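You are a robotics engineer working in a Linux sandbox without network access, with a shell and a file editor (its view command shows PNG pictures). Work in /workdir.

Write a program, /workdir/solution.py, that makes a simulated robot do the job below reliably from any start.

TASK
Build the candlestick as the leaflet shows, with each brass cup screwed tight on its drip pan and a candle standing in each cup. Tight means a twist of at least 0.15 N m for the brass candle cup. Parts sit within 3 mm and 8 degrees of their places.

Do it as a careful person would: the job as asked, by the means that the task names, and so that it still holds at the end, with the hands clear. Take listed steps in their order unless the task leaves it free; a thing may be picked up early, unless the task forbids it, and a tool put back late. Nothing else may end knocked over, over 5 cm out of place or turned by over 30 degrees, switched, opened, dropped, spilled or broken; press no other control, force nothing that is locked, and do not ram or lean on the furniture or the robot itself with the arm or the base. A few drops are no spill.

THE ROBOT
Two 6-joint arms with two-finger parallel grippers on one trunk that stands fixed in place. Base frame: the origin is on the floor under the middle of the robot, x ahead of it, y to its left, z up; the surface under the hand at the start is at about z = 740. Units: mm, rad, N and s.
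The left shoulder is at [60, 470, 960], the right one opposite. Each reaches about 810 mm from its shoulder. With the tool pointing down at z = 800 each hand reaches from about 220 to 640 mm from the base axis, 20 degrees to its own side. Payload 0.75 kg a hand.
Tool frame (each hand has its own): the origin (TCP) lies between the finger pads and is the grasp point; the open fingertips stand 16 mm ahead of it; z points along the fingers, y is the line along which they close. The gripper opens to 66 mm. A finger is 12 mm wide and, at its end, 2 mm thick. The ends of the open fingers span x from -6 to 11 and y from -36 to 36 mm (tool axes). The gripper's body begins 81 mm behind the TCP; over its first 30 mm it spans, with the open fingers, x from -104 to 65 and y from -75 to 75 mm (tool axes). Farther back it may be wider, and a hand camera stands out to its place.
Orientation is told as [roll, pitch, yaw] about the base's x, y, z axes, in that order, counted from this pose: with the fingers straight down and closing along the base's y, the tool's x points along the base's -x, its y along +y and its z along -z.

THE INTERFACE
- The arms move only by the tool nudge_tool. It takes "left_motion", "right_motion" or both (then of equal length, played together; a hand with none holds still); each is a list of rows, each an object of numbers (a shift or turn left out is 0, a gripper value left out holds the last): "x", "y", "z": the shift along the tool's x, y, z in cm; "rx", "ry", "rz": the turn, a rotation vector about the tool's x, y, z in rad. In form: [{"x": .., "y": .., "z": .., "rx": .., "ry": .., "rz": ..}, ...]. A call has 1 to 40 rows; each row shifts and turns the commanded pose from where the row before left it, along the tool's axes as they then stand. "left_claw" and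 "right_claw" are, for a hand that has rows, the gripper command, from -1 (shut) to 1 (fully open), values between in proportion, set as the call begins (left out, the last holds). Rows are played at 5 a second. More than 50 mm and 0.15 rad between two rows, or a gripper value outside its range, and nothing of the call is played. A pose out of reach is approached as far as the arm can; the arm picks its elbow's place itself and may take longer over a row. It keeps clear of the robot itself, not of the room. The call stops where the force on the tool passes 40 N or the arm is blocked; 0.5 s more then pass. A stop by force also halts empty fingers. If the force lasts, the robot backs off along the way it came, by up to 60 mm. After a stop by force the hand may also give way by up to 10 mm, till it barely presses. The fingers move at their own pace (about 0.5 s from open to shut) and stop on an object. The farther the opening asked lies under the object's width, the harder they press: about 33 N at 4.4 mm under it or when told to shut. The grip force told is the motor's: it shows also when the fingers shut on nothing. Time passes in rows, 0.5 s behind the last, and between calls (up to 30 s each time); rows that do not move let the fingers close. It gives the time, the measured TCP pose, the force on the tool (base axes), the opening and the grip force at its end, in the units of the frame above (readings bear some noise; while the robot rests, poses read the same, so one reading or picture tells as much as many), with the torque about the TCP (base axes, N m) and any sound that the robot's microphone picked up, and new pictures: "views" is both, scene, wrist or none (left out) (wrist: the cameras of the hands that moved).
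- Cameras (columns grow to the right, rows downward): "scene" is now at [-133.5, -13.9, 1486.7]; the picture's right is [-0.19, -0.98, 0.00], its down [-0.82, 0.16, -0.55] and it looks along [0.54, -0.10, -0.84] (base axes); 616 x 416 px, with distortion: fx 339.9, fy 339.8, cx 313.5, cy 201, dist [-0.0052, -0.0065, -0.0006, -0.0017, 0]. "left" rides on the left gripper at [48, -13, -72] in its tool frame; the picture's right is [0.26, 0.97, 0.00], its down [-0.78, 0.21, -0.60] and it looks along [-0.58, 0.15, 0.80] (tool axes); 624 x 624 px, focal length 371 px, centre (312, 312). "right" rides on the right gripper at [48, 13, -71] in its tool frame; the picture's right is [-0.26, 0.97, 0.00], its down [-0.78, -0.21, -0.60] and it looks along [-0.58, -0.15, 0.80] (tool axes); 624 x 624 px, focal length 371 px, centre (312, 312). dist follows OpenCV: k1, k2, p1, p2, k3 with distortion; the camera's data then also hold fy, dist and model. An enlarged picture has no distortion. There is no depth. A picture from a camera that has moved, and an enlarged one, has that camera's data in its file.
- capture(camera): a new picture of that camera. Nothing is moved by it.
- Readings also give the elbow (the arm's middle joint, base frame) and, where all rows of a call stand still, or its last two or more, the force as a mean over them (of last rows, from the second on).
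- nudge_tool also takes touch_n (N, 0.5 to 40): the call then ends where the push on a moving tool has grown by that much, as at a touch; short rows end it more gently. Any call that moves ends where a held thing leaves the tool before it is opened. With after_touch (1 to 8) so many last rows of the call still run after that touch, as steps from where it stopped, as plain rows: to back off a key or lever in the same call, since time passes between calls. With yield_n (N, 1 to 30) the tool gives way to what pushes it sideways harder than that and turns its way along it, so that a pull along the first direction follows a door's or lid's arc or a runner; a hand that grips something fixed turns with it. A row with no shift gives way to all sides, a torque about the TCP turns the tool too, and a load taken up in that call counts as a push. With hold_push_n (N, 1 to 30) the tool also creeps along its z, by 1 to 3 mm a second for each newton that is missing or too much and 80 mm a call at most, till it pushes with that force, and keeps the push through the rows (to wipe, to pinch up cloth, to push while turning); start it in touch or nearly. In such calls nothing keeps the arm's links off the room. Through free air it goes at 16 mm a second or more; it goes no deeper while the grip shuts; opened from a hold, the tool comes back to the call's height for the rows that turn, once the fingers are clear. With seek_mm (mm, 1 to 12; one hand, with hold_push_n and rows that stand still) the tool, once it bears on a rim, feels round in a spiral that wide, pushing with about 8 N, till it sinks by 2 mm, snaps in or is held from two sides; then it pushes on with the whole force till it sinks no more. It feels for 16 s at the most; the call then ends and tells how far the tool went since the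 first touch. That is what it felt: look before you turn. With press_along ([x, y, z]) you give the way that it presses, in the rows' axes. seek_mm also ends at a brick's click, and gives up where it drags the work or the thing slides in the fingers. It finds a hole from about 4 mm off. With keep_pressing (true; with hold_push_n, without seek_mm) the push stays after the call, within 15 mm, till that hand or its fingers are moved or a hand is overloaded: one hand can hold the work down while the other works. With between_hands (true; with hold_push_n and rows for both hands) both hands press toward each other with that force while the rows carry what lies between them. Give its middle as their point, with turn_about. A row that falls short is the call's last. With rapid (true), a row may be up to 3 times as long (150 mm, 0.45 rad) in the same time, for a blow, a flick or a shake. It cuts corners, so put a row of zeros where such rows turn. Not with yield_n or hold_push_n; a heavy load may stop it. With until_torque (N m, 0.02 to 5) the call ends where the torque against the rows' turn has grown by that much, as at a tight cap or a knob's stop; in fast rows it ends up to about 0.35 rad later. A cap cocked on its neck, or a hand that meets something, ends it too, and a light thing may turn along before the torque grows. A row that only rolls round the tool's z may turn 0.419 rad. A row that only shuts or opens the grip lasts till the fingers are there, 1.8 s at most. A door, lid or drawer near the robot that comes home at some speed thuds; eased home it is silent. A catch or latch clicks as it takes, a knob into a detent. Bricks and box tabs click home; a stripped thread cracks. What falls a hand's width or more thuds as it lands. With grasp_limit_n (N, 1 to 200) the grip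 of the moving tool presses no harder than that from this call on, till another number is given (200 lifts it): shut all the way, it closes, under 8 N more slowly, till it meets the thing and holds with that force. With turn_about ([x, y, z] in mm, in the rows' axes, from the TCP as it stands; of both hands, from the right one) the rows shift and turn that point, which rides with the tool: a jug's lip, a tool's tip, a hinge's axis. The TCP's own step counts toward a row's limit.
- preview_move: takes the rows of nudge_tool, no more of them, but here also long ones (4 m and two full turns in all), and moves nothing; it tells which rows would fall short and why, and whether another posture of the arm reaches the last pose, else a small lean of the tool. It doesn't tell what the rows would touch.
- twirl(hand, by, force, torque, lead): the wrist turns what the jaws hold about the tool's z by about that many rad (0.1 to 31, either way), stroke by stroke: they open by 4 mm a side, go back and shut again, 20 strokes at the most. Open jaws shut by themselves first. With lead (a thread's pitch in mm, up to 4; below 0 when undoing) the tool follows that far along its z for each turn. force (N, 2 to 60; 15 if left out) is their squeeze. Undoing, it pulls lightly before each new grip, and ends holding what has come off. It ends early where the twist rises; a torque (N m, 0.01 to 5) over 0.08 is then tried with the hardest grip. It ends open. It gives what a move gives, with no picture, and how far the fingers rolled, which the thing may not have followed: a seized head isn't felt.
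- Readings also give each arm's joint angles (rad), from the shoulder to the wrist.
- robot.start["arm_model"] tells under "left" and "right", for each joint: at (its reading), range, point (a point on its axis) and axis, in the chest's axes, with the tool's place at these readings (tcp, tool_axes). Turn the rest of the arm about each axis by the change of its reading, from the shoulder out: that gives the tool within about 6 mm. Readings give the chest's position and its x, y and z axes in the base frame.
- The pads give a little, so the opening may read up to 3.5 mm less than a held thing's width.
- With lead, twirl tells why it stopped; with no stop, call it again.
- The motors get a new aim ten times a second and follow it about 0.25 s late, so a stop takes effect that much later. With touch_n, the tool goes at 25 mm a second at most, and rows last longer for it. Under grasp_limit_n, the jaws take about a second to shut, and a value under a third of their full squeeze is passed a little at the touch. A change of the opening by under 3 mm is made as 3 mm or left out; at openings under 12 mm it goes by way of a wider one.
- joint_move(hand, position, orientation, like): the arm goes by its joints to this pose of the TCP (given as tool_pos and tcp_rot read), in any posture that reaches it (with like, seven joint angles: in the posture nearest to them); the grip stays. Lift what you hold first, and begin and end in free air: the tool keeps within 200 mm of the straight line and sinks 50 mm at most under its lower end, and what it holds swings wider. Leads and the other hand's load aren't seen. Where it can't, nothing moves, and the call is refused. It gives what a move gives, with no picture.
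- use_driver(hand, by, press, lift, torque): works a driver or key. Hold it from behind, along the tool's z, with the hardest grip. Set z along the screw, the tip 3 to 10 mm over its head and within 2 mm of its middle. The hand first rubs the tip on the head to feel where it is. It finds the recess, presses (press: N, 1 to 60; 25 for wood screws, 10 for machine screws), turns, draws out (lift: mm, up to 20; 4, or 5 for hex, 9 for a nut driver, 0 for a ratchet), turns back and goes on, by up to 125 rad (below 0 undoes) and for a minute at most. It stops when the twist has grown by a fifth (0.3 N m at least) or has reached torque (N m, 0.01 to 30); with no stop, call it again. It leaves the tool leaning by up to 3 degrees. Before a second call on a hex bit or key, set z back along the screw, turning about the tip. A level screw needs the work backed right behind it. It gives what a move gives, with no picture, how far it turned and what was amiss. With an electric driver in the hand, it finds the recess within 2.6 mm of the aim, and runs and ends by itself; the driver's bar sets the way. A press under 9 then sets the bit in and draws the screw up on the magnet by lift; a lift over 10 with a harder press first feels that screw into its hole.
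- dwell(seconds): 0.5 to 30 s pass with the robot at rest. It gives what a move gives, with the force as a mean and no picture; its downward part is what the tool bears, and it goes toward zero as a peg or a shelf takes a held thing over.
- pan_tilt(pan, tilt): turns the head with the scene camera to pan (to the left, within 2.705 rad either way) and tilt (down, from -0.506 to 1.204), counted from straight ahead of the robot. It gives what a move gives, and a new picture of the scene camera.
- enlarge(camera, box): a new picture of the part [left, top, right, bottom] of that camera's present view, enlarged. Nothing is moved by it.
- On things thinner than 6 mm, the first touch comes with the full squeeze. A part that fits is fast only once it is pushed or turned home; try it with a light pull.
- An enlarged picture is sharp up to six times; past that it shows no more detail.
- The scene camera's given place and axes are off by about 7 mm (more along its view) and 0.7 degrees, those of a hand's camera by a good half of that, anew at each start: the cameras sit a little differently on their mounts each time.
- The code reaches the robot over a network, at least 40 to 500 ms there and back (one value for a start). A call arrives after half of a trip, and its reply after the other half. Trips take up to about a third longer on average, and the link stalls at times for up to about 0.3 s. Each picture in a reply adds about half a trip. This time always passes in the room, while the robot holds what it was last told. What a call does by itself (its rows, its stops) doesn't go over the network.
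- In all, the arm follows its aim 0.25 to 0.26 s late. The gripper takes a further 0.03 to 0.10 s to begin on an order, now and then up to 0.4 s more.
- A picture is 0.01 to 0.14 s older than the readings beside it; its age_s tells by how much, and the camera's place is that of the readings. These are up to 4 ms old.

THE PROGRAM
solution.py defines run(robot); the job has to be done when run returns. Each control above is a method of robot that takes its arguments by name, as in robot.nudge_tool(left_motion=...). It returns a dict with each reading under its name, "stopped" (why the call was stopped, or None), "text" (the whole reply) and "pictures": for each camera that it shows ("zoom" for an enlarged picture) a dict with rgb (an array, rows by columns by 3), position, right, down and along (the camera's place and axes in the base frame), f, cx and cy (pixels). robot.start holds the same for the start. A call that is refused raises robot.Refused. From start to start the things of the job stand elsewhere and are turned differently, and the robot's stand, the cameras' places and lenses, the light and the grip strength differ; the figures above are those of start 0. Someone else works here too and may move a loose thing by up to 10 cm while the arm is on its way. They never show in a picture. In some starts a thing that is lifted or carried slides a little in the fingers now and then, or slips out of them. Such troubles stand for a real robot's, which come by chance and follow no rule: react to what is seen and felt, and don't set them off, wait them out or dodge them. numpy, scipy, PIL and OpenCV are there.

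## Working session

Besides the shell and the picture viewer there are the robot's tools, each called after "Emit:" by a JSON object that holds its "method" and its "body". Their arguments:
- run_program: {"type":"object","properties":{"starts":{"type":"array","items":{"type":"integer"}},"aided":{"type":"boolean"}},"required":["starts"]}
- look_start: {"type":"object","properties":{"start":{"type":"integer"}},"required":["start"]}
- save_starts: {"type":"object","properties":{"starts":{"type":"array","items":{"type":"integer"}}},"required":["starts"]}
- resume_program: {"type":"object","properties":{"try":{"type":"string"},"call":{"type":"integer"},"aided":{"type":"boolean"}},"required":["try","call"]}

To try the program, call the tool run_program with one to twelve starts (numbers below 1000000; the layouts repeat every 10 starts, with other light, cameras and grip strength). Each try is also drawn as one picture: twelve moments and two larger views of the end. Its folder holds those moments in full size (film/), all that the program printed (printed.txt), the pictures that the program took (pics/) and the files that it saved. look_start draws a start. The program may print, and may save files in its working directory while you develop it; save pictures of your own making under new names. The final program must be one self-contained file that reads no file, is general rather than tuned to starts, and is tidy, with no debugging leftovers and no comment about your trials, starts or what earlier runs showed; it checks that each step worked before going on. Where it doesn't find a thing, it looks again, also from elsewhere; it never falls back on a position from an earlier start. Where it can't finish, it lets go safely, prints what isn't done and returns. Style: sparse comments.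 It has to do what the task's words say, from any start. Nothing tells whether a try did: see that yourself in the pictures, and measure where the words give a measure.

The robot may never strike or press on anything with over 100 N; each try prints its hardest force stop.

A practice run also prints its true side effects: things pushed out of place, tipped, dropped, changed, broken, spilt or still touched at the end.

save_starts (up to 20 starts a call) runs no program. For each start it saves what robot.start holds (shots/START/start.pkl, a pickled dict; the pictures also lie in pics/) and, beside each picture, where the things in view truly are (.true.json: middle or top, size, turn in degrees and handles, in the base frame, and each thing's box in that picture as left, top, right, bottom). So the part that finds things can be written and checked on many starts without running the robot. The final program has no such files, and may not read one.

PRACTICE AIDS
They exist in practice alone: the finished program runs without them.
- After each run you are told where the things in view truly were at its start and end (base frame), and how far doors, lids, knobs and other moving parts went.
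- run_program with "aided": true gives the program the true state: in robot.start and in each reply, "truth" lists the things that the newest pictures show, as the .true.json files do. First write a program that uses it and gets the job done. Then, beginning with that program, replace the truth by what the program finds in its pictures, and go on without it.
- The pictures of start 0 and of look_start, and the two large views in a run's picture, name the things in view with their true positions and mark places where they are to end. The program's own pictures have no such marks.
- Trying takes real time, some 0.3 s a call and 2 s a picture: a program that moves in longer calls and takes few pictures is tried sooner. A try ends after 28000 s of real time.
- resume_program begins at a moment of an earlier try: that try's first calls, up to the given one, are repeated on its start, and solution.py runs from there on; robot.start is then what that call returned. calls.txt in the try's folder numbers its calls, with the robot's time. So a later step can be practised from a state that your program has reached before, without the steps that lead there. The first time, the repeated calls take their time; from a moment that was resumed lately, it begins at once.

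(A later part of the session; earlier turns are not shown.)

View /workdir/m.png

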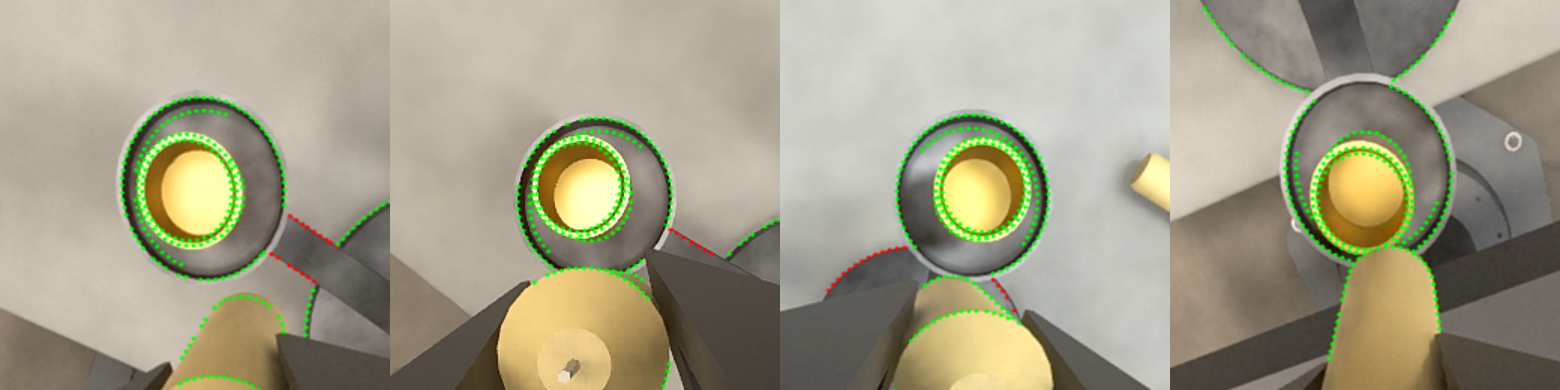

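```bash
cd /workdir && ls && wc -l dev/*.py && cat dev/i_eyes.py
```

```text
D.pkl
G.pkl
G2.pkl
G3.pkl
__pycache__
a.png
a.txt
b.png
b.txt
build.py
by.py
cf.py
ck.py
cs.pkl
cs.py
d8.py
det
dev
dev_bak1
dev_bak2
dev_bak3
dev_bak4
dev_bak5
dev_bak6
dev_bak7
dev_bak8
devlib.py
e1.py
e2.py
edit1.py
edit10.py
edit11.py
edit12.py
edit2.py
edit3.py
edit4.py
edit5.py
edit6.py
edit7.py
edit8.py
edit9.py
eg.py
fc.py
fd.py
fp.py
fy.py
gm.py
gm2.py
gv.py
gv2.py
k1.py
k2.py
lag.py
lf.py
lf2.py
lg.sh
load.py
m.png
m0.png
m1.png
m2.png
mk.sh
mock.py
mock_a.png
mock_a.txt
mock_b.png
mock_b.txt
mont.py
ms.py
mv.py
pa.txt
pb.txt
pf.pkl
pf.py
pics
pm.pkl
pm.py
pt.py
pt2.py
rack.py
reh.py
rp.py
rp2.py
rp3.py
rp4.py
rp5.py
runs
scr.py
shots
show.py
solution.py
sp.pkl
sp.py
sp2.py
sq.py
st.py
st2.py
start0
stp.py
sub.py
t.py
t1.py
t2.py
t3.py
t4.py
t5.py
t6.py
t7.py
t8.py
t9.py
ta.py
ta2.py
ta3.py
ta4.py
td.py
tm.py
tm2.py
tm3.py
tp.py
why.py
why2.py
x1.py
x10.py
x11.py
x12.py
x13.py
x14.py
x15.py
x16.py
x17.py
x18.py
x2.py
x3.py
x4.py
x5.py
x6.py
x7.py
x8.py
x9.py
x_inject.py
x_jm.py
x_play.py
x_pv.py
yw.py
    94 dev/a_core.py
    72 dev/b_arm.py
    52 dev/base0.py
    54 dev/c_old.py
   134 dev/c_shapes.py
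   243 dev/d_edges.py
    13 dev/dbg.py
   238 dev/e_find.py
   154 dev/f_belief.py
   201 dev/g_hand.py
   211 dev/h_plan.py
   242 dev/i_eyes.py
   443 dev/j_skills.py
   341 dev/k_plan.py
   247 dev/l_job.py
   132 dev/z_dev.py
  2871 total

# ---------------------------------------------------------------- keeping track of the parts

class Eyes:
    """Holds the belief about the parts and feeds it from the cameras."""

    def __init__(self, robot):
        self.robot, self.belief = robot, Belief()
        self.hands = [Hand(robot, self.belief, name) for name in HANDS]
        self.parts = [Part(self.belief, kind) for kind in KINDS for _ in range(kind.count)]
        self.slots = make_slots()
        self.foot = self.slots[0].part = self.parts[0]
        self.top_cup = self.slots[-6]
        self.scene = self.ground = None
        self.missed, self.doubtful, self.post_felt = [], False, False

    def of_kind(self, kind):
        return [p for p in self.parts if p.kind is kind]

    def lost(self):
        return [p for p in self.parts if not p.known and p.kind.grip]

    def lose(self, part, how):
        part.known = False
        self.missed.append((part.kind, part.T))
        raise Trouble("the %s %s" % (part.kind.name, how))

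    def obstacles(self, *but):
        left_out = lambda p: p in but or p.mounted and self.foot in but
        return np.vstack([self.ground.spheres] + [p.spheres for p in self.parts if p.known and not left_out(p)])

    def bodies(self, viewer, *but):
        camera = inv(viewer.T)
        bodies = [(p.kind.shape, camera @ p.T) for p in self.parts if p.known and p not in but]
        for hand in self.hands:
            if viewer is hand.camera:
                bodies += [(blades(hand.width), camera @ hand.T), (roots(hand.width), camera @ hand.T)]
        return [(shape, T) for shape, T in bodies if shape.stuff == BLACK or apply(T, shape.middle)[2] > 10]

    def overview(self):
        """The whole work area, stitched from enlarged pictures of the scene camera."""
        if self.scene is None:
            self.wide = View.of(self.robot.pan_tilt(pan=0.0, tilt=0.88)["pictures"]["scene"])
            self.scene = Node(self.belief, None, self.wide.T, variances(8, 8, 14, 0.014, 0.014, 0.014))
        wide, pics = self.wide, []
        for near, far in ((BENCH[0, 0] - 15, 470), (440, BENCH[1, 0] + 50)):
            uv = wide.project([(x, y, TABLE) for x in (near, far) for y in BENCH[:, 1]])
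            low, high = np.maximum(uv.min(0), 0), np.minimum(uv.max(0), (wide.w, wide.h))
            edges = np.linspace(low[0], high[0], 4)
            for left, right in zip(edges, edges[1:]):
                box = [max(int(left) - 3, 0), int(low[1]), min(int(right) + 3, wide.w), int(high[1])]
                pics.append(self.robot.enlarge(camera="scene", box=box)["pictures"]["zoom"])
        view = View.stitched(pics, 1100)
        view.T = self.scene.T
        return view

    def map_table(self):
        view, leaflet = self.overview(), self.parts[-1]
        self.wide.T, colours = self.scene.T, Colours(view)
        leaflet.lay(leaflet_in(self.wide), 10, 0.02)
        self.adopt(view, self.scene, colours=colours, wary=False)
        self.measure(view, self.scene, leaflet, least=0.3)
        self.ground = Ground(view, colours, self.bodies(self.scene))

    def picture(self, hand):
        pic = hand.reply.get("pictures", {}).pop(hand.name, None) or self.robot.capture(camera=hand.name)["pictures"][hand.name]
        view = View.of(pic)
        view.T = hand.camera.T
        return view

    def adopt(self, view, viewer, anyhow=False, region=BENCH, colours=None, wary=True):
        """Looks in the picture for the parts whose place is not known, resting as usual or anyhow; if wary, not among other things."""
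        lost = self.lost() + [p for p in self.of_kind(RACK) if not (p.known or anyhow)]
        wanted = {p.kind: (sum(o.kind is p.kind for o in lost), rests_of(p.kind, anyhow)) for p in lost}
        fingers = [b for b in self.bodies(viewer) if b[0].stuff == BLACK]
        phantoms = [(kind, T) for kind, T in self.missed if sum(k is kind and norm((F - T)[:3, 3]) < 8 for k, F in self.missed) == 2]
        known = [(p.kind, p.T) for p in self.parts if p.known and (self.foot.known or not p.mounted)]
        barred = lambda X: wary and self.ground.cluttered(X)
        for sighting in detect(view, wanted, known + phantoms, fingers, region, colours, barred) if lost else ():
            part = next(p for p in self.of_kind(sighting.kind) if not p.known)
            part.lay(sighting.T, 40, 0.3)
            part.turn_known, part.vague = False, anyhow and viewer is self.scene
            self.post_felt &= part is not self.foot
            self.belief.fuse(viewer, part, sighting.fit, model_noise(view, part.kind.shape, sighting.fit.T))
        view.T = viewer.T

    def blur(self, view, shape, T, S):
        """How far off in pixels the outline may be, as a whole and at its ends."""
        sight = T[:3, :3].T @ apply(T, shape.middle)
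        J = (np.eye(3) - np.outer(unit(sight), unit(sight))) @ np.c_[np.eye(3), np.cross(np.eye(3), shape.middle).T]
        ends = shape.radius * np.sqrt(np.trace(S[3:, 3:]) + unit(sight) @ S[:3, :3] @ unit(sight) / norm(sight) ** 2)
        return np.sqrt(np.linalg.eigvalsh(J @ S @ J.T)[-1]) * view.f / norm(sight), ends * view.f / norm(sight)

    def measure(self, view, viewer, part, doubt=None, least=0.5, starts=(np.eye(4),)):
        """Fits the part where it is expected, give or take `doubt`; tells the fit, and believes a good one."""
        shape = part.kind.shape
        T, _, S = self.belief.between(viewer, part)
        hiding = overlapping(view, shape, T, self.bodies(viewer, part))
        noise, extra = model_noise(view, shape, T), np.zeros((6, 6)) if doubt is None else doubt
        whole, ends = self.blur(view, shape, T, S + extra)
        reach = float(np.clip(3 + ends, 4, 9))
        fitted = lambda start, cov: fit_edges(view, [(shape, np.eye(4))], start, np.linalg.inv(cov + noise), hiding,
                                              min(3 * whole, 70) if whole > 1.7 else 0, (reach, 0.7 * reach, 3, 2))
        fit = max((fitted(T @ F, S + extra) for F in starts), key=lambda f: f.share)
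        if part.kind.symmetry == 4 and not part.mounted and view.f > 1.6 * norm(T[:3, 3]):
            bare, eye = part is self.foot and self.slots[2].part is None, unit(inv(T)[:3, 3] - UP * part.kind.height)
            turn = post_turn(view, fit.T, hiding) if bare and fit.share >= least else None
            if turn is not None and abs(turn) > 0.17 and part.parent is None:
                part.turn(turn + untwist(inv(T) @ fit.T)[5])
                extra = extra + variances(0, 0, 0, 0, 0, 0.06)
                fit = fitted(fit.T @ frame(R=rot_z(turn)), S + extra)
            elif turn is None and (not part.turn_known if bare else part is not self.foot and fit.share < 0.9 and eye[2] > 0.5):
                loose = extra + variances(0, 0, 0, 0, 0, 0.2)
                turned = max((fitted(T @ frame(R=rot_z(a)), S + loose) for a in (0, 0.26, -0.26, 0.52, -0.52, 0.78)), key=lambda f: f.share)
                if bare or turned.share > fit.share + 0.06:
                    fit, extra = turned, loose
            part.turn_known |= fit.share >= least
        if fit.share >= least and fit.count >= 18:
            part.loosen(extra)
            fit.believed = self.belief.fuse(viewer, part, fit, noise, 40)
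        view.T = viewer.T
        return fit

    def in_view(self, view, farthest):
        camera, seen = inv(view.T), []
        for p in self.parts:
            P = apply(camera, p.middle)
            if p.known and p.kind is not LEAFLET and P[2] > 20 and norm(P) < farthest + p.kind.shape.radius:
                if view.inside(view.pixel(P), -0.5 * p.kind.shape.radius * view.f / P[2]):
                    seen.append((norm(P) - p.kind.shape.radius, p))
        return [p for _, p in sorted(seen, key=lambda s: s[0])]

    def orient(self, view, viewer):
        """Puts the camera right by all loose parts at once, while its own place is too vague for single fits."""
        parts = [p for p in self.in_view(view, 520) if p.parent is None]
        if not parts:
            return
        anchor = min(parts, key=lambda p: norm(view.project(p.middle) - view.c))
        T, _, S = self.belief.between(viewer, anchor)
        whole, _ = self.blur(view, anchor.kind.shape, T, S)
        if whole > 7 and len(parts) > 2:
            group = [(p.kind.shape, inv(anchor.T) @ p.T) for p in parts]
            fingers = [b for b in self.bodies(viewer) if b[0].stuff == BLACK]
            fit = max((fit_edges(view, group, frame(R=rot_z(roll)) @ T, np.linalg.inv(S + variances(2, 2, 2, 0.01, 0.01, 0.01)), fingers,
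                                 min(3 * whole, 75), (14, 10, 7, 5, 4, 3)) for roll in (0, -0.05, 0.05)), key=lambda f: f.count)
            if fit.share > 0.25:
                self.belief.fuse(viewer, anchor, fit, variances(2, 2, 2, 0.008, 0.008, 0.008))
                view.T = viewer.T

    def seated(self):
        return [slot.part for slot in self.slots[1:] if slot.done]

    def shake(self, how=1.0):
        """Allows for what a touch may have done to the candlestick; its parts fall back level, but keep their turn."""
        self.foot.loosen(variances(0.4, 0.4, 0, 0, 0, 0.008) * how ** 2)
        for slot in self.slots[1:]:
            if slot.done:
                slot.part.forget(np.r_[[0.87 ** how ** 2] * 5, 1], variances(*PLAY[slot.kind]), slot.local)
                slot.part.loosen(variances(0, 0, 0, 0, 0, PLAY[slot.kind][5] / 2 * (min(how, 4) if slot.kind.symmetry == 2 else 1)))

    def refit(self, view, viewer, fits, least):
        """Where the picture belies the candlestick, tries whether one that has slid, turned or swung explains more of it."""
        built = [p for p in fits if p.mounted or p is self.foot]
        belied = [p for p in built if p in self.seated() + [self.foot] and fits[p].points >= 30 and fits[p].share * fits[p].believed < 1.3 - least(p)]
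        worth = lambda some: sum(some[p].count for p in built if some[p].believed)
        before = self.belief.save()
        best = 1.08 * worth(fits) + 12, before, fits
        for first in sorted(belied, key=lambda p: -fits[p].points)[:2]:
            self.belief.restore(before)
            self.shake(6)
            view.T = viewer.T
            again = {p: self.measure(view, viewer, p, least=least(p)) for p in sorted(built, key=lambda p: p is not first)}
            best = max(best, (worth(again), self.belief.save(), {**fits, **again}), key=lambda b: b[0])
        self.belief.restore(best[1])
        view.T = viewer.T
        return best[2]

    def look(self, hand, *sought):
        """Updates what the hand's camera sees; true if all the sought parts are found."""
        view, least = self.picture(hand), lambda p: 0.5 if p in sought else 0.6
        self.orient(view, hand.camera)
        others = [p for p in self.in_view(view, 380) if p not in sought and p is not hand.held][:7]
        fits = {p: self.measure(view, hand.camera, p, least=least(p)) for p in list(sought) + others}
        if self.slots[2].done:
            fits = self.refit(view, hand.camera, fits, least)
        for part in [p for p in sought if not (p.kind is PAN and p in self.seated())]:
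            for shift, turn in ((2, 0.06), (6, 0.2)):
                if not fits[part].believed or fits[part].share < 0.7:
                    rocks = part.kind is CUP and rest_of(part.T) == LYING
                    lean, rise = (turn, shift) if part.parent else (turn, shift / 3) if rocks else (0.003, 0.2)
                    doubt = in_own_axes(part.local, (shift, shift, rise, lean, lean, turn))
                    tips = (0, -0.08, 0.08, -0.18, 0.18) if part is hand.held else (0,)
                    starts = [inv(part.local) @ frame(R=rot_y(tip)) @ part.local for tip in tips]
                    better = max(0.55, fits[part].share + (0.1 if fits[part].believed else -0.05))
                    again = self.measure(view, hand.camera, part, doubt, better, starts)
                    fits[part] = again if again.believed else fits[part]
        self.view, self.fits = view, fits
        return all(fits[p].believed for p in sought)

    def look_for(self, hand, part):
        """Looks at a part on the table; where it is not as expected, or was seen only from afar, it is sought afresh."""
        seen = self.look(hand, part)
        if (not seen or part.vague) and not (part is self.foot and self.slots[1].part):
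            before, X = part.T, part.middle
            part.known = False
            self.adopt(self.view, hand.camera, True, np.clip([X[:2] - 140, X[:2] + 140], *BENCH), wary=not self.ground.cluttered(X))
            if seen and not part.known:
                part.known = True
            elif part.known and part is self.foot:
                self.keep_turn(before)
            seen, part.vague = part.known, False
        return seen

    def keep_turn(self, T):
        """Of the foot's four like turns, takes the one nearest to T."""
        quarter = np.pi / 2 * np.round(heading(self.foot.T[:3, :3].T @ T[:3, 0]) / (np.pi / 2))
        if quarter and self.foot.known:
            self.foot.lay(self.foot.T @ frame(R=rot_z(quarter)), 2.0, 0.05)

    def find_candlestick(self, view, colours):
        """Looks for the foot with all that is on it as one thing, within a quarter turn of where it was."""
        base = frame(self.foot.T[:3, 3], rot_z(np.pi / 2))
        built = [(slot.kind, inv(base) @ slot.planned(self.foot.T)) for slot in self.slots if slot.part]
        shape = Shape([(apply(T, kind.shape.V[a:b]), stuff) for kind, T in built for a, b, stuff in kind.shape.pieces])
        whole = Kind("candlestick", shape, [spheres_at(*b) for b in built], 2, None)
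        for sighting in detect(view, {whole: (1, [UPRIGHT])}, [], (), base[:2, 3] + [[-130], [130]], colours):
            move = untwist(inv(base) @ sighting.T)
            if norm(move[:2]) > 4 or abs(move[5]) > 0.04:
                self.foot.lay(sighting.T @ inv(base) @ self.foot.T, 3.0, 0.03)
                for slot in self.slots[1:5]:
                    if slot.done:
                        slot.mount(slot.part)

    def check_fingers(self, hand, view):
        """Finds where the camera sits on the hand from the fingers' outline."""
        T = inv(hand.camera.local)
        fit = max((fit_edges(view, [(blades(hand.width), np.eye(4))], shifted(T, (0, 0, dz)), spread(8, 8, 8, 0.005, 0.005, 0.005),
                             [(roots(hand.width), shifted(T, (0, 0, dz)))], 40, (16, 10, 6, 4, 3, 2)) for dz in (-10, -3, 4, 11)),
                  key=lambda f: f.share)
        good = fit.share > 0.75 and self.belief.fuse(hand.camera, hand.tool, fit, variances(0.2, 0.2, 0.3, 0.002, 0.002, 0.002))
        view.T = hand.camera.T
        return good
```

```bash
cd /workdir && cat dev/j_skills.py
```

```text
# ---------------------------------------------------------------- picking up, setting down, fitting on

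class Slot:
    """A place on the candlestick: on which part, where on it, and how far above it a part first meets its guide."""

    def __init__(self, kind, carrier, local, entry, pan=None):
        self.kind, self.carrier, self.local, self.entry, self.part, self.done = kind, carrier, local, entry, None, False
        self.mark = pan or carrier

    def planned(self, site):
        return site if self.carrier is None else self.carrier.planned(site) @ self.local

    @property
    def T(self):
        return self.carrier.part.T @ self.local

    def mount(self, part):
        part.put(self.carrier.part, self.local, variances(*PLAY[part.kind]))
        part.known, part.mounted, self.part = True, True, part

    def unmount(self):
        part, self.part, self.done = self.part, None, False
        part.put(None, part.T, np.zeros((6, 6)))
        part.mounted = False
        return part

    def offset(self, part):
        return apply(inv(self.T), part.T[:3, 3])

    def skew(self):
        return heading((inv(self.local) @ self.part.local)[:3, 0])

    def seated(self):
        error = inv(self.local) @ self.part.local
        return abs(error[2, 3]) < 3 and norm(error[:2, 3]) < 4 and error[2, 2] > np.cos(0.13)


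PAN_FLOOR, CUP_FLOOR = 3.0, 14.6
STUD_END = Shape([stud(LONG.stud, LONG.stud - PAN_FLOOR)])
STROKE, TIGHT = 2.7, 0.26
POST_PLAY, SWEEP = 0.12, 0.27
FORKS = Grasps(CUP, (0, 180), (0, 12, 24), [30], 6.5, 26.5, 20)
PLAY = {BALL: (0.4, 0.4, 0.3, 0.01, 0.01, 0.06), SPACER: (0.4, 0.4, 0.4, 0.015, 0.015, 0.06),
        LONG: (0.4, 0.4, 0.4, 0.02, 0.018, 0.06), SHORT: (0.4, 0.4, 0.5, 0.02, 0.024, 0.06),
        PAN: (0.5, 0.5, 0.3, 0.015, 0.015, 0.003), CUP: (0.3, 0.3, 0.5, 0.01, 0.01, 0.003), CANDLE: (1, 1, 1.5, 0.03, 0.03, 0.003)}


def make_slots():
    """The leaflet's places in its order, the foot first."""
    slots, z = [Slot(FOOT, None, np.eye(4), 0)], POST_BASE
    for kind, thickness, turn in ((BALL, 40, 0), (LONG, LONG.hub, 0), (SPACER, 34, 0), (SHORT, SHORT.hub, np.pi / 2)):
        slots.append(Slot(kind, slots[0], frame(UP * z, rot_z(turn)), POST_TOP - z))
        z += thickness
    studs = [(arm, (s * arm.kind.reach, 0, arm.kind.seat), arm.kind.stud) for arm in (slots[2], slots[4]) for s in (1, -1)]
    studs.append((slots[4], (0, 0, SHORT.hub), POST_TOP - z))
    pans = [Slot(PAN, arm, frame(at), length) for arm, at, length in studs]
    cups = [Slot(CUP, pan.carrier, shifted(pan.local, UP * PAN_FLOOR), pan.entry - PAN_FLOOR, pan) for pan in pans]
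    return slots + pans + cups + [Slot(CANDLE, cup, frame(UP * CUP_FLOOR), CUP.height - CUP_FLOOR) for cup in cups]


def hover_over(kind, G, T):
    """Where the open fingers wait before they go down round a part, from the grasp."""
    if kind is FOOT:
        return -42 * G[..., :3, 2] * (1, 1, 0) / np.linalg.norm(G[..., :2, 2], axis=-1, keepdims=True) + 14 * UP
    top = (spheres_at(kind, T) @ (0, 0, 1, 1)).max()
    return UP * np.maximum(top + 32 - G[..., 2, 3], 42)[..., None]


def slideway(hand, part, spheres):
    """The shift that brings a part on the table 1 mm nearer to the shoulder, and how many of those are free."""
    own, inward, ways = part.spheres, unit((SHOULDER[hand.name] - part.middle) * (1, 1, 0)), []
    spheres = np.vstack([spheres[flat_gaps(part.middle, spheres) < 300], [0, 0, 0, 1]])
    for turn in (0, 0.35, -0.35, 0.7, -0.7):
        way = rot_z(turn) @ inward / np.cos(turn)
        gaps = (flat_gaps(own[:, :3] + np.arange(0, 111, 10)[:, None, None] * way, spheres).min(2) - own[:, 3]).min(1)
        ways.append((way, 10 * np.cumprod(gaps[1:] > min(10, gaps[0] - 1)).sum()))
    return max(ways, key=lambda w: w[1])


class Skills(Eyes):
    def __init__(self, robot):
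        super().__init__(robot)
        self.parked = set()

    def parking(self, hand):
        side = np.sign(SHOULDER[hand.name][1])
        return frame((280, side * 500, 1060), rot_z(side * 0.13) @ DOWNWARD)

    def park(self, hand):
        if hand.name not in self.parked:
            self.travel(hand, self.parking(hand), alone=False)
            self.parked.add(hand.name)

    def travel(self, hand, goal, opening=None, look=False, alone=True):
        for other in self.hands if alone else ():
            if other is not hand:
                self.park(other)
        self.parked.discard(hand.name)
        load = spheres_at(hand.held.kind, hand.held.local) if hand.held else NOTHING
        path = route(hand, goal, hand.width if hand.held else max(hand.width, opening or 0), self.obstacles(hand.held), load)
        hand.follow(path, 0.8 if hand.held else 1.0, opening, look)

    def pick(self, hand, part, grasp):
        """Takes the part and lifts it; false if it turns out to lie otherwise than planned."""
        planned = part.T
        hover = hover_over(part.kind, planned @ grasp.G, planned)
        self.travel(hand, shifted(planned @ grasp.G, hover), grasp.opening, look=True)
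        if not self.look_for(hand, part):
            self.lose(part, "is not where it was")
        change, G, spheres, perched = untwist(inv(planned) @ part.T), part.T @ grasp.G, self.beside(part), part.perched
        if norm(change[:3]) > 8 or norm(change[3:]) > 0.17 or rate(hand, G[None], grasp, spheres, hover, lenience=1, lifting=False) > 99:
            return False
        slide = 0 if perched else overload(hand, G, grasp)
        if slide:
            way, free = slideway(hand, part, spheres)
            slide = way * min(slide, free)
        if norm((hand.T[:3, 3] - hover - G[:3, 3])[:2]) > 4:
            hand.go(shifted(G, 0.8 * hover))
        held_at = apply(inv(grasp.G), UP * grasp.height)
        if grasp.opening < grasp.width + 13:
            hand.go(shifted(G, 0.55 * hover))
            hand.sink(held_at, apply(G, held_at) + 0.4 * hover, 4.5, 0.9)
        else:
            hand.go(shifted(G, 9 * UP))
        hand.sink(held_at, apply(G, held_at), 4.5, 0.9)
        if not -4 < hand.grip(0) - grasp.width < min(2.5, 0.15 * grasp.width):
            hand.grip(grasp.opening)
            part.loosen(in_own_axes(part.T, (4, 4, 0, 0, 0, 0.1 * bool(part.kind.symmetry))))
            part.turn_known = False
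            raise Trouble("the fingers did not shut on the %s" % part.kind.name)
        local, hand.origin = inv(hand.T) @ part.T, shifted(part.T, slide)
        local[1, 3] -= apply(local, UP * grasp.height)[1]
        part.put(hand.tool, local, in_own_axes(local, (1.0, 0.3, 1.0, 0.012, 0.035, 0.03)))
        hand.held, hand.grasp, hand.unloaded = part, grasp, hand.trim.copy()
        if np.any(slide):
            hand.go(shifted(hand.T, slide), 0.2, free=False)
        if part.kind is not FOOT:
            level = hand.T[2, 3]
            hand.go(shifted(hand.T, 30 * UP))
            if hand.T[2, 3] < level + 8:
                hand.strength -= 0.03
                raise Trouble("the %s hand does not lift the %s" % (hand.name, part.kind.name))
        if perched:
            self.retreat(hand)
        return True

    def feel_hold(self, hand):
        part = hand.held
        if hand.width < hand.grasp.width - 6:
            part.put(None, part.T, np.zeros((6, 6)))
            hand.held, hand.trim = None, hand.unloaded
            self.lose(part, "slipped out of the fingers")

    def check_hold(self, hand, *sought):
        self.feel_hold(hand)
        hand.held.loosen(in_own_axes(hand.held.local, (0.3, 0.05, 0.3, 0.003, 0.015, 0.003)))
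        return self.look(hand, hand.held, *sought)

    def let_go(self, hand, opening=None):
        part, T = hand.held, hand.held.T
        hand.grip(opening or hand.grasp.opening - 1)
        hand.held, hand.trim = None, hand.unloaded
        return part, T

    def set_down(self, hand, goal):
        part = hand.held
        self.travel(hand, shifted(goal @ inv(part.local), 24 * UP), look=True)
        self.check_hold(hand)
        G = goal @ inv(part.local)
        hand.go(shifted(G, 8 * UP))
        if not hand.sink(np.zeros(3), G[:3, 3] + (0.5 if rest_of(goal) == LYING else -1.0) * UP, give=5):
            if hand.T[2, 3] > G[2, 3] + 7 and norm((goal - hand.origin)[:3, 3]) > 5:
                self.ground.block(goal[:3, 3])
                raise Trouble("something lies where the %s was to go" % part.kind.name)
            hand.ease()
        self.leave(hand)

    def leave(self, hand):
        """Opens the fingers on a part that stands on the table, and sees that it does."""
        part, T = self.let_go(hand)
        G = hand.T
        part.lay(rested(part.kind, T), 1.5, 0.04)
        hand.go(shifted(G, hover_over(part.kind, G, part.T)), look=True)
        if not self.look_for(hand, part):
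            self.lose(part, "did not stay where it was put")

    def retreat(self, hand):
        """Lifts the hand, and what it holds, clear of whatever is right under it."""
        low = hand.held.spheres if hand.held else balls([hand.T[:3, 3]], 16)
        below = self.around(hand.held.T if hand.held else hand.T, hand.held)[1]
        lift = (below @ (0, 0, 1, 1)).max(initial=TABLE + 20) + 15 - (low @ (0, 0, 1, -1)).min()
        if lift > 0:
            hand.go(raised(hand, hand.T, hand.T[2, 3] + lift))

    def around(self, T, *but):
        """The obstacles apart from those on the axis of T, and those on it."""
        spheres = self.obstacles(*but)
        on_axis = np.linalg.norm(spheres[:, :2] - T[:2, 3], axis=1) < 23
        return spheres[~on_axis], spheres[on_axis]

    def beside(self, part):
        return self.around(part.T, part)[0] if part.perched else self.obstacles(part)

    def sees_candlestick(self):
        """Whether the last look has shown the candlestick, and its arms above all, where they should be."""
        built = {slot: self.fits[slot.part] for slot in self.slots if slot.done and slot.part in self.fits}
        arms = [fit for slot, fit in built.items() if slot.kind not in (FOOT, BALL, SPACER)]
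        points = sum(fit.points for fit in arms)
        unseen = sum(fit.points for fit in built.values()) > 30 and not any(fit.believed for fit in built.values())
        return not unseen and (points <= 60 or sum(fit.count for fit in arms) >= 0.45 * points)

    def check_candlestick(self):
        if not self.sees_candlestick():
            self.doubtful = True
            raise Trouble("the candlestick is not where it was")

    def line_up(self, hand, slot, spin):
        """Brings the held part just over its guide; gives the tool frame for each height of the part over its place."""
        part, mark = hand.held, slot.mark.part
        at = lambda lift: slot.T @ frame(UP * lift, spin) @ inv(part.local)
        over = at(slot.entry + 22)
        spheres, between = self.around(slot.T, part)
        asides = np.array([shifted(over, -back * unit(over[:3, 0] * (1, 1, 0))) for back in (34, 20, 0, -20, -34)])
        q, guide = hand.solve(asides), np.array([apply(inv(G @ hand.camera.local) @ slot.T, UP * slot.entry) for G in asides])
        free = (leeway(q) > 0.01) & (q[:, 2] > 0.35) & (room(hand, q, hand.width, spheres, between, spheres_at(part.kind, part.local)) > 8)
        free[2], shown = True, np.abs(guide[:, :2]).max(1) < 0.6 * guide[:, 2]
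        self.travel(hand, asides[np.argmax(free * (1 + shown))], look=True)
        self.check_hold(hand, mark)
        if not self.sees_candlestick():
            self.shake(4)
            self.check_hold(hand, mark)
        self.check_candlestick()
        if not self.fits[part].believed:
            raise Trouble("the %s is not seen in the fingers" % part.kind.name)
        for _ in range(3):
            hand.go(at(slot.entry + 21))
            hand.go(at(slot.entry + 12), look=True)
            expected = slot.offset(part)
            self.check_hold(hand, mark)
            if norm((slot.offset(part) - expected)[:2]) < 2:
                break
            self.shake(2)
        hand.sink(part.local[:3, 3], apply(slot.T, UP * (slot.entry + 2)), within=0.45)
        return at

    def signs_of_miss(self, hand, sunk):
        """A pressed arm gives way, so depth alone does not tell that its stud is through the held pan."""
        fit = fit_edges(self.view, [(STUD_END, np.eye(4))], self.fits[hand.held].T, spread(0.5, 0.5, 1, 0.02, 0.02, 0.003), reaches=(4, 3, 2))
        return sum([fit.share < 0.55, not sunk, hand.reply[hand.name + "_ft_force"][2] > 11])

    def fit_on(self, hand, slot, spin):
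        """Lowers the held part over its post or stud, or into its cup, and lets go."""
        part = hand.held
        for attempt in range(4):
            at = self.line_up(hand, slot, spin)
            _, between = self.around(slot.T, part)
            lowest = next(lift for lift in np.arange(-2.0, 200, 2) if box_gap(at(lift)[None], BODY, between)[0] > 5)
            guided = max(slot.entry - (27 if slot.entry > 25 else 6), lowest)
            hand.sink(part.local[:3, 3], apply(slot.T, UP * guided), within=1.5)
            on = slot.offset(part)[2] < max(guided, 0) + 2.5
            stride, give = (10, 13) if guided > 25 else (4, 6)
            sunk = on and hand.sink(part.local[:3, 3], apply(slot.T, UP * lowest), stride, give=give)
            self.shake()
            if on and part.kind.symmetry:
                on = slot.offset(part)[2] < max(lowest, 0) + 4.5
            elif on:
                on = self.check_hold(hand) and slot.offset(part)[2] < guided + 1 and norm(slot.offset(part)[:2]) < 5
            if on and part.kind is PAN and slot.local[0, 3]:
                on = self.signs_of_miss(hand, sunk) <= attempt // 2
            if on:
                break
            hand.go(at(slot.entry + 22))
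            self.shake(3)
        else:
            self.post_felt = False
            raise Trouble("the %s would not go on" % part.kind.name)
        self.let_go(hand)
        slot.mount(part)
        self.settle(hand, slot)

    def settle(self, hand, slot):
        """Draws the open hand back and sees that the part sits in its place."""
        part, G = slot.part, hand.T
        top = max((s[2] + s[3] for s in self.around(slot.T)[1]))
        hand.go(shifted(G, 22 * UP), look=True)
        seen = self.look(hand, part) or self.fits[part].points < 30
        hand.go(raised(hand, G, max(top + 30, G[2, 3] + 30)))
        slot.done = seen and slot.seated()
        if not slot.done:
            raise Trouble("the %s does not sit in its place" % part.kind.name)

    def over_pan(self, hand, slot):
        """Where the held cup is in the frame of the pan under it, as the picture shows them; None if it does not."""
        sags = [frame(-sag * UP) for sag in (-3, 0, 3, 6, 9)]
        fit = self.measure(self.view, hand.camera, slot.mark.part, variances(1.5, 1.5, 2, 0.01, 0.01, 0), np.inf, sags)
        return apply(inv(hand.camera.T @ fit.T), hand.held.T[:3, 3]) - UP * PAN_FLOOR if fit.share > 0.55 else None

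    def screw_on(self, hand, slot, spin):
        """Sets the cup on its stud and gives it the first turn without letting go."""
        part = hand.held
        q = hand.solve(slot.T @ frame(UP * (slot.entry + 10), spin) @ inv(part.local))
        spin = rot_z(q[5] + STROKE) @ spin
        for attempt in range(4):
            self.line_up(hand, slot, spin)
            if hand.sink(part.local[:3, 3], apply(slot.T, UP * (slot.entry - 4)), 2.5, within=1.2, give=7):
                hand.sink(part.local[:3, 3], apply(slot.T, UP * 3.5), 2.5, within=1.2, give=3)
            self.shake()
            held, seen = self.check_hold(hand), self.over_pan(hand, slot)
            at = slot.offset(part) if seen is None else seen
            if held and (attempt > 1 or seen is not None) and at[2] < slot.entry - 2.5 and norm(at[:2]) < 4:
                break
            hand.go(shifted(hand.T, UP * (slot.entry + 22 - slot.offset(part)[2])), 0.3)
            self.shake(3)
        else:
            raise Trouble("the cup would not go on its stud")
        hand.roll(STROKE - hand.q[5], 0.7)
        self.feel_hold(hand)
        self.let_go(hand, 36)
        slot.mount(part)
        part.local = shifted(part.local, 3.5 * UP)
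        self.tighten(hand, slot)

    def tighten(self, hand, slot):
        """Turns the cup stroke by stroke, with the open fingers round it, until the wrist feels it tight."""
        part, axis = slot.part, -hand.flange.local[:3, 3]
        for _ in range(10):
            hand.roll(-STROKE - hand.q[5], look=True)
            self.shake()
            part.loosen(variances(0, 0, 0.8, 0, 0, 0))
            if not self.look(hand, part):
                self.doubtful = True
                raise Trouble("the cup is not seen on its stud")
            target = apply(part.T, UP * (CUP.grip[0] + CUP.grip[1]))
            if not -12 < (target - apply(hand.T, axis))[2] < 4:
                hand.go(shifted(hand.T, target + 4 * UP - apply(hand.T, axis)))
            hand.sink(axis, target, within=1.2)
            if not -3 < hand.grip(0) - CUP.grip[2] < 2:
                hand.grip(44)
                raise Trouble("the fingers did not shut on the cup")
            felt = self.stroke(hand, axis)
            hand.grip(36)
            if felt > 0.85 * TIGHT:
                break
        else:
            raise Trouble("the cup does not come tight")
        self.shake(2.5)
        slot.mount(part)
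        self.settle(hand, slot)

    def stroke(self, hand, axis):
        """Gives the most twist felt. Near the seat it goes in small steps, as pads that slip would push the cup aside."""
        start, felt, small, loaded = apply(hand.T, axis), 0.0, 0, 0
        for _ in range(24):
            if felt > TIGHT or loaded > 8 or hand.q[5] > STROKE - 0.05 or norm((apply(hand.T, axis) - start)[:2]) > 7:
                break
            if small > 0 or felt > 0.13:
                hand.roll(0.12, rest=2)
                small, loaded = small - 1, loaded + (felt > 0.13)
            else:
                hand.roll(STROKE - hand.q[5], 0.5, until_torque=0.08)
                small = 4
            felt = max(felt, hand.felt_twist())
        return felt

    # -- the arms have play on the post until the top cup clamps them

    def fork(self, arm, sweep):
        """Brings open fingers down round one of the arm's cups; gives the hand and the cup's slot."""
        rated = []
        for cup in [slot for slot in self.slots if slot.kind is CUP and slot.carrier is arm][:2]:
            spheres, facing_away = self.around(cup.T)[0], FORKS.G[:, 0, 0] * cup.local[0, 3] < 0
            for hand in self.hands:
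                cost = 3.0 * facing_away + sum(rate(hand, T @ cup.local @ FORKS.G, FORKS, spheres, 40 * UP, lifting=False)
                                               for T in (arm.part.T, arm.T @ frame(R=rot_z(sweep))))
                rated.append((cost.min(), hand, cup, FORKS[cost.argmin()]))
        cost, hand, cup, grasp = min(rated, key=lambda r: r[0])
        if cost == np.inf:
            raise Trouble("the %s is out of reach" % arm.kind.name)
        hand.grasp = grasp
        self.travel(hand, shifted(cup.T @ grasp.G, 36 * UP), grasp.opening, look=True)
        self.look_at_arm(hand, cup)
        hand.go(shifted(cup.T @ grasp.G, 6 * UP))
        hand.sink(np.zeros(3), (cup.T @ grasp.G)[:3, 3], within=1.5)
        self.look_at_arm(hand, cup)
        return hand, cup

    def look_at_arm(self, hand, cup):
        if not self.look(hand, cup.part):
            self.doubtful = True
            raise Trouble("the %s is not where it was" % cup.carrier.kind.name)

    def push(self, hand, cup, skew, firmly=False):
        """Pushes the cup with the side of a finger until its arm has that skew; what lies on the arm goes along."""
        arm, slack = cup.carrier, (hand.width - FORKS.width) / 2
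        at = lambda turn: (arm.part.T @ frame(R=rot_z(turn)) @ cup.local @ hand.grasp.G)[:3, 3]
        turn, start = skew - arm.skew(), at(0)
        way = hand.T[:3, 1] * np.sign(hand.T[:3, 1] @ (at(turn) - start))
        goal = at(turn) + slack * way
        if norm(goal - hand.T[:3, 3]) > 6:
            hand.go(frame(goal - 3 * way * (not firmly), hand.T[:3, :3]), 0.2, free=not firmly)
        if not firmly:
            hand.sink(np.zeros(3), goal, within=0.4)
        turn *= max((hand.T[:3, 3] - start) @ way - slack, 0) / ((at(turn) - start) @ way)
        for slot in self.slots[self.slots.index(arm):5]:
            slot.part.turn(turn)
            slot.part.loosen(variances(0.3, 0.3, 0, 0, 0, 0.005 + 0.2 * abs(turn)))
        hand.go(frame(at(0), hand.T[:3, :3]), 0.3, look=True)

    def find_square(self, hand, cup, way):
        """Turns the long arm until it takes the foot along; it then stands at the end of its play."""
        stood = self.foot.T[:3, 3]
        for _ in range(3):
            self.push(hand, cup, way * SWEEP, firmly=True)
            beyond = cup.carrier.skew() - way * POST_PLAY
            self.foot.turn(beyond)
            self.foot.loosen(variances(3, 3, 0, 0, 0, 0.05))
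            for slot in self.slots[1:5]:
                slot.part.turn(np.clip(slot.skew() - beyond, -POST_PLAY, POST_PLAY) - slot.skew())
                slot.part.put(self.foot, slot.part.local, variances(*PLAY[slot.kind][:5], 0.001 if slot is cup.carrier else 0.02))
            self.look_at_arm(hand, cup)
            if norm(self.foot.T[:3, 3] - stood) > 1.5:
                return

    def sweep_gap(self, way):
        built = [slot.part for slot in self.slots if slot.part]
        spheres, about = np.vstack([p.spheres for p in built]), self.foot.T
        swept = [np.c_[apply(about @ frame(R=rot_z(way * turn)) @ inv(about), spheres[:, :3]), spheres[:, 3]] for turn in (SWEEP / 2, SWEEP)]
        return min(gap(S, self.obstacles(*built)) for S in swept)

    def square_arms(self):
        """Sets the long arm to the middle of its play, and the short arm straight across it."""
        long_arm, short_arm = self.slots[2], self.slots[4]
        way = max((1, -1), key=lambda w: min(self.sweep_gap(w), 20) + 10 * w * long_arm.skew())
        for arm, sweep in ((long_arm, way * SWEEP * (self.sweep_gap(way) > 5)), (short_arm, 0)):
            hand, cup = self.fork(arm, sweep)
            if sweep:
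                self.find_square(hand, cup, way)
            for _ in range(5):
                if abs(arm.skew()) * arm.kind.reach > 0.6:
                    self.push(hand, cup, 0.0)
                    self.look_at_arm(hand, cup)
            self.retreat(hand)
```

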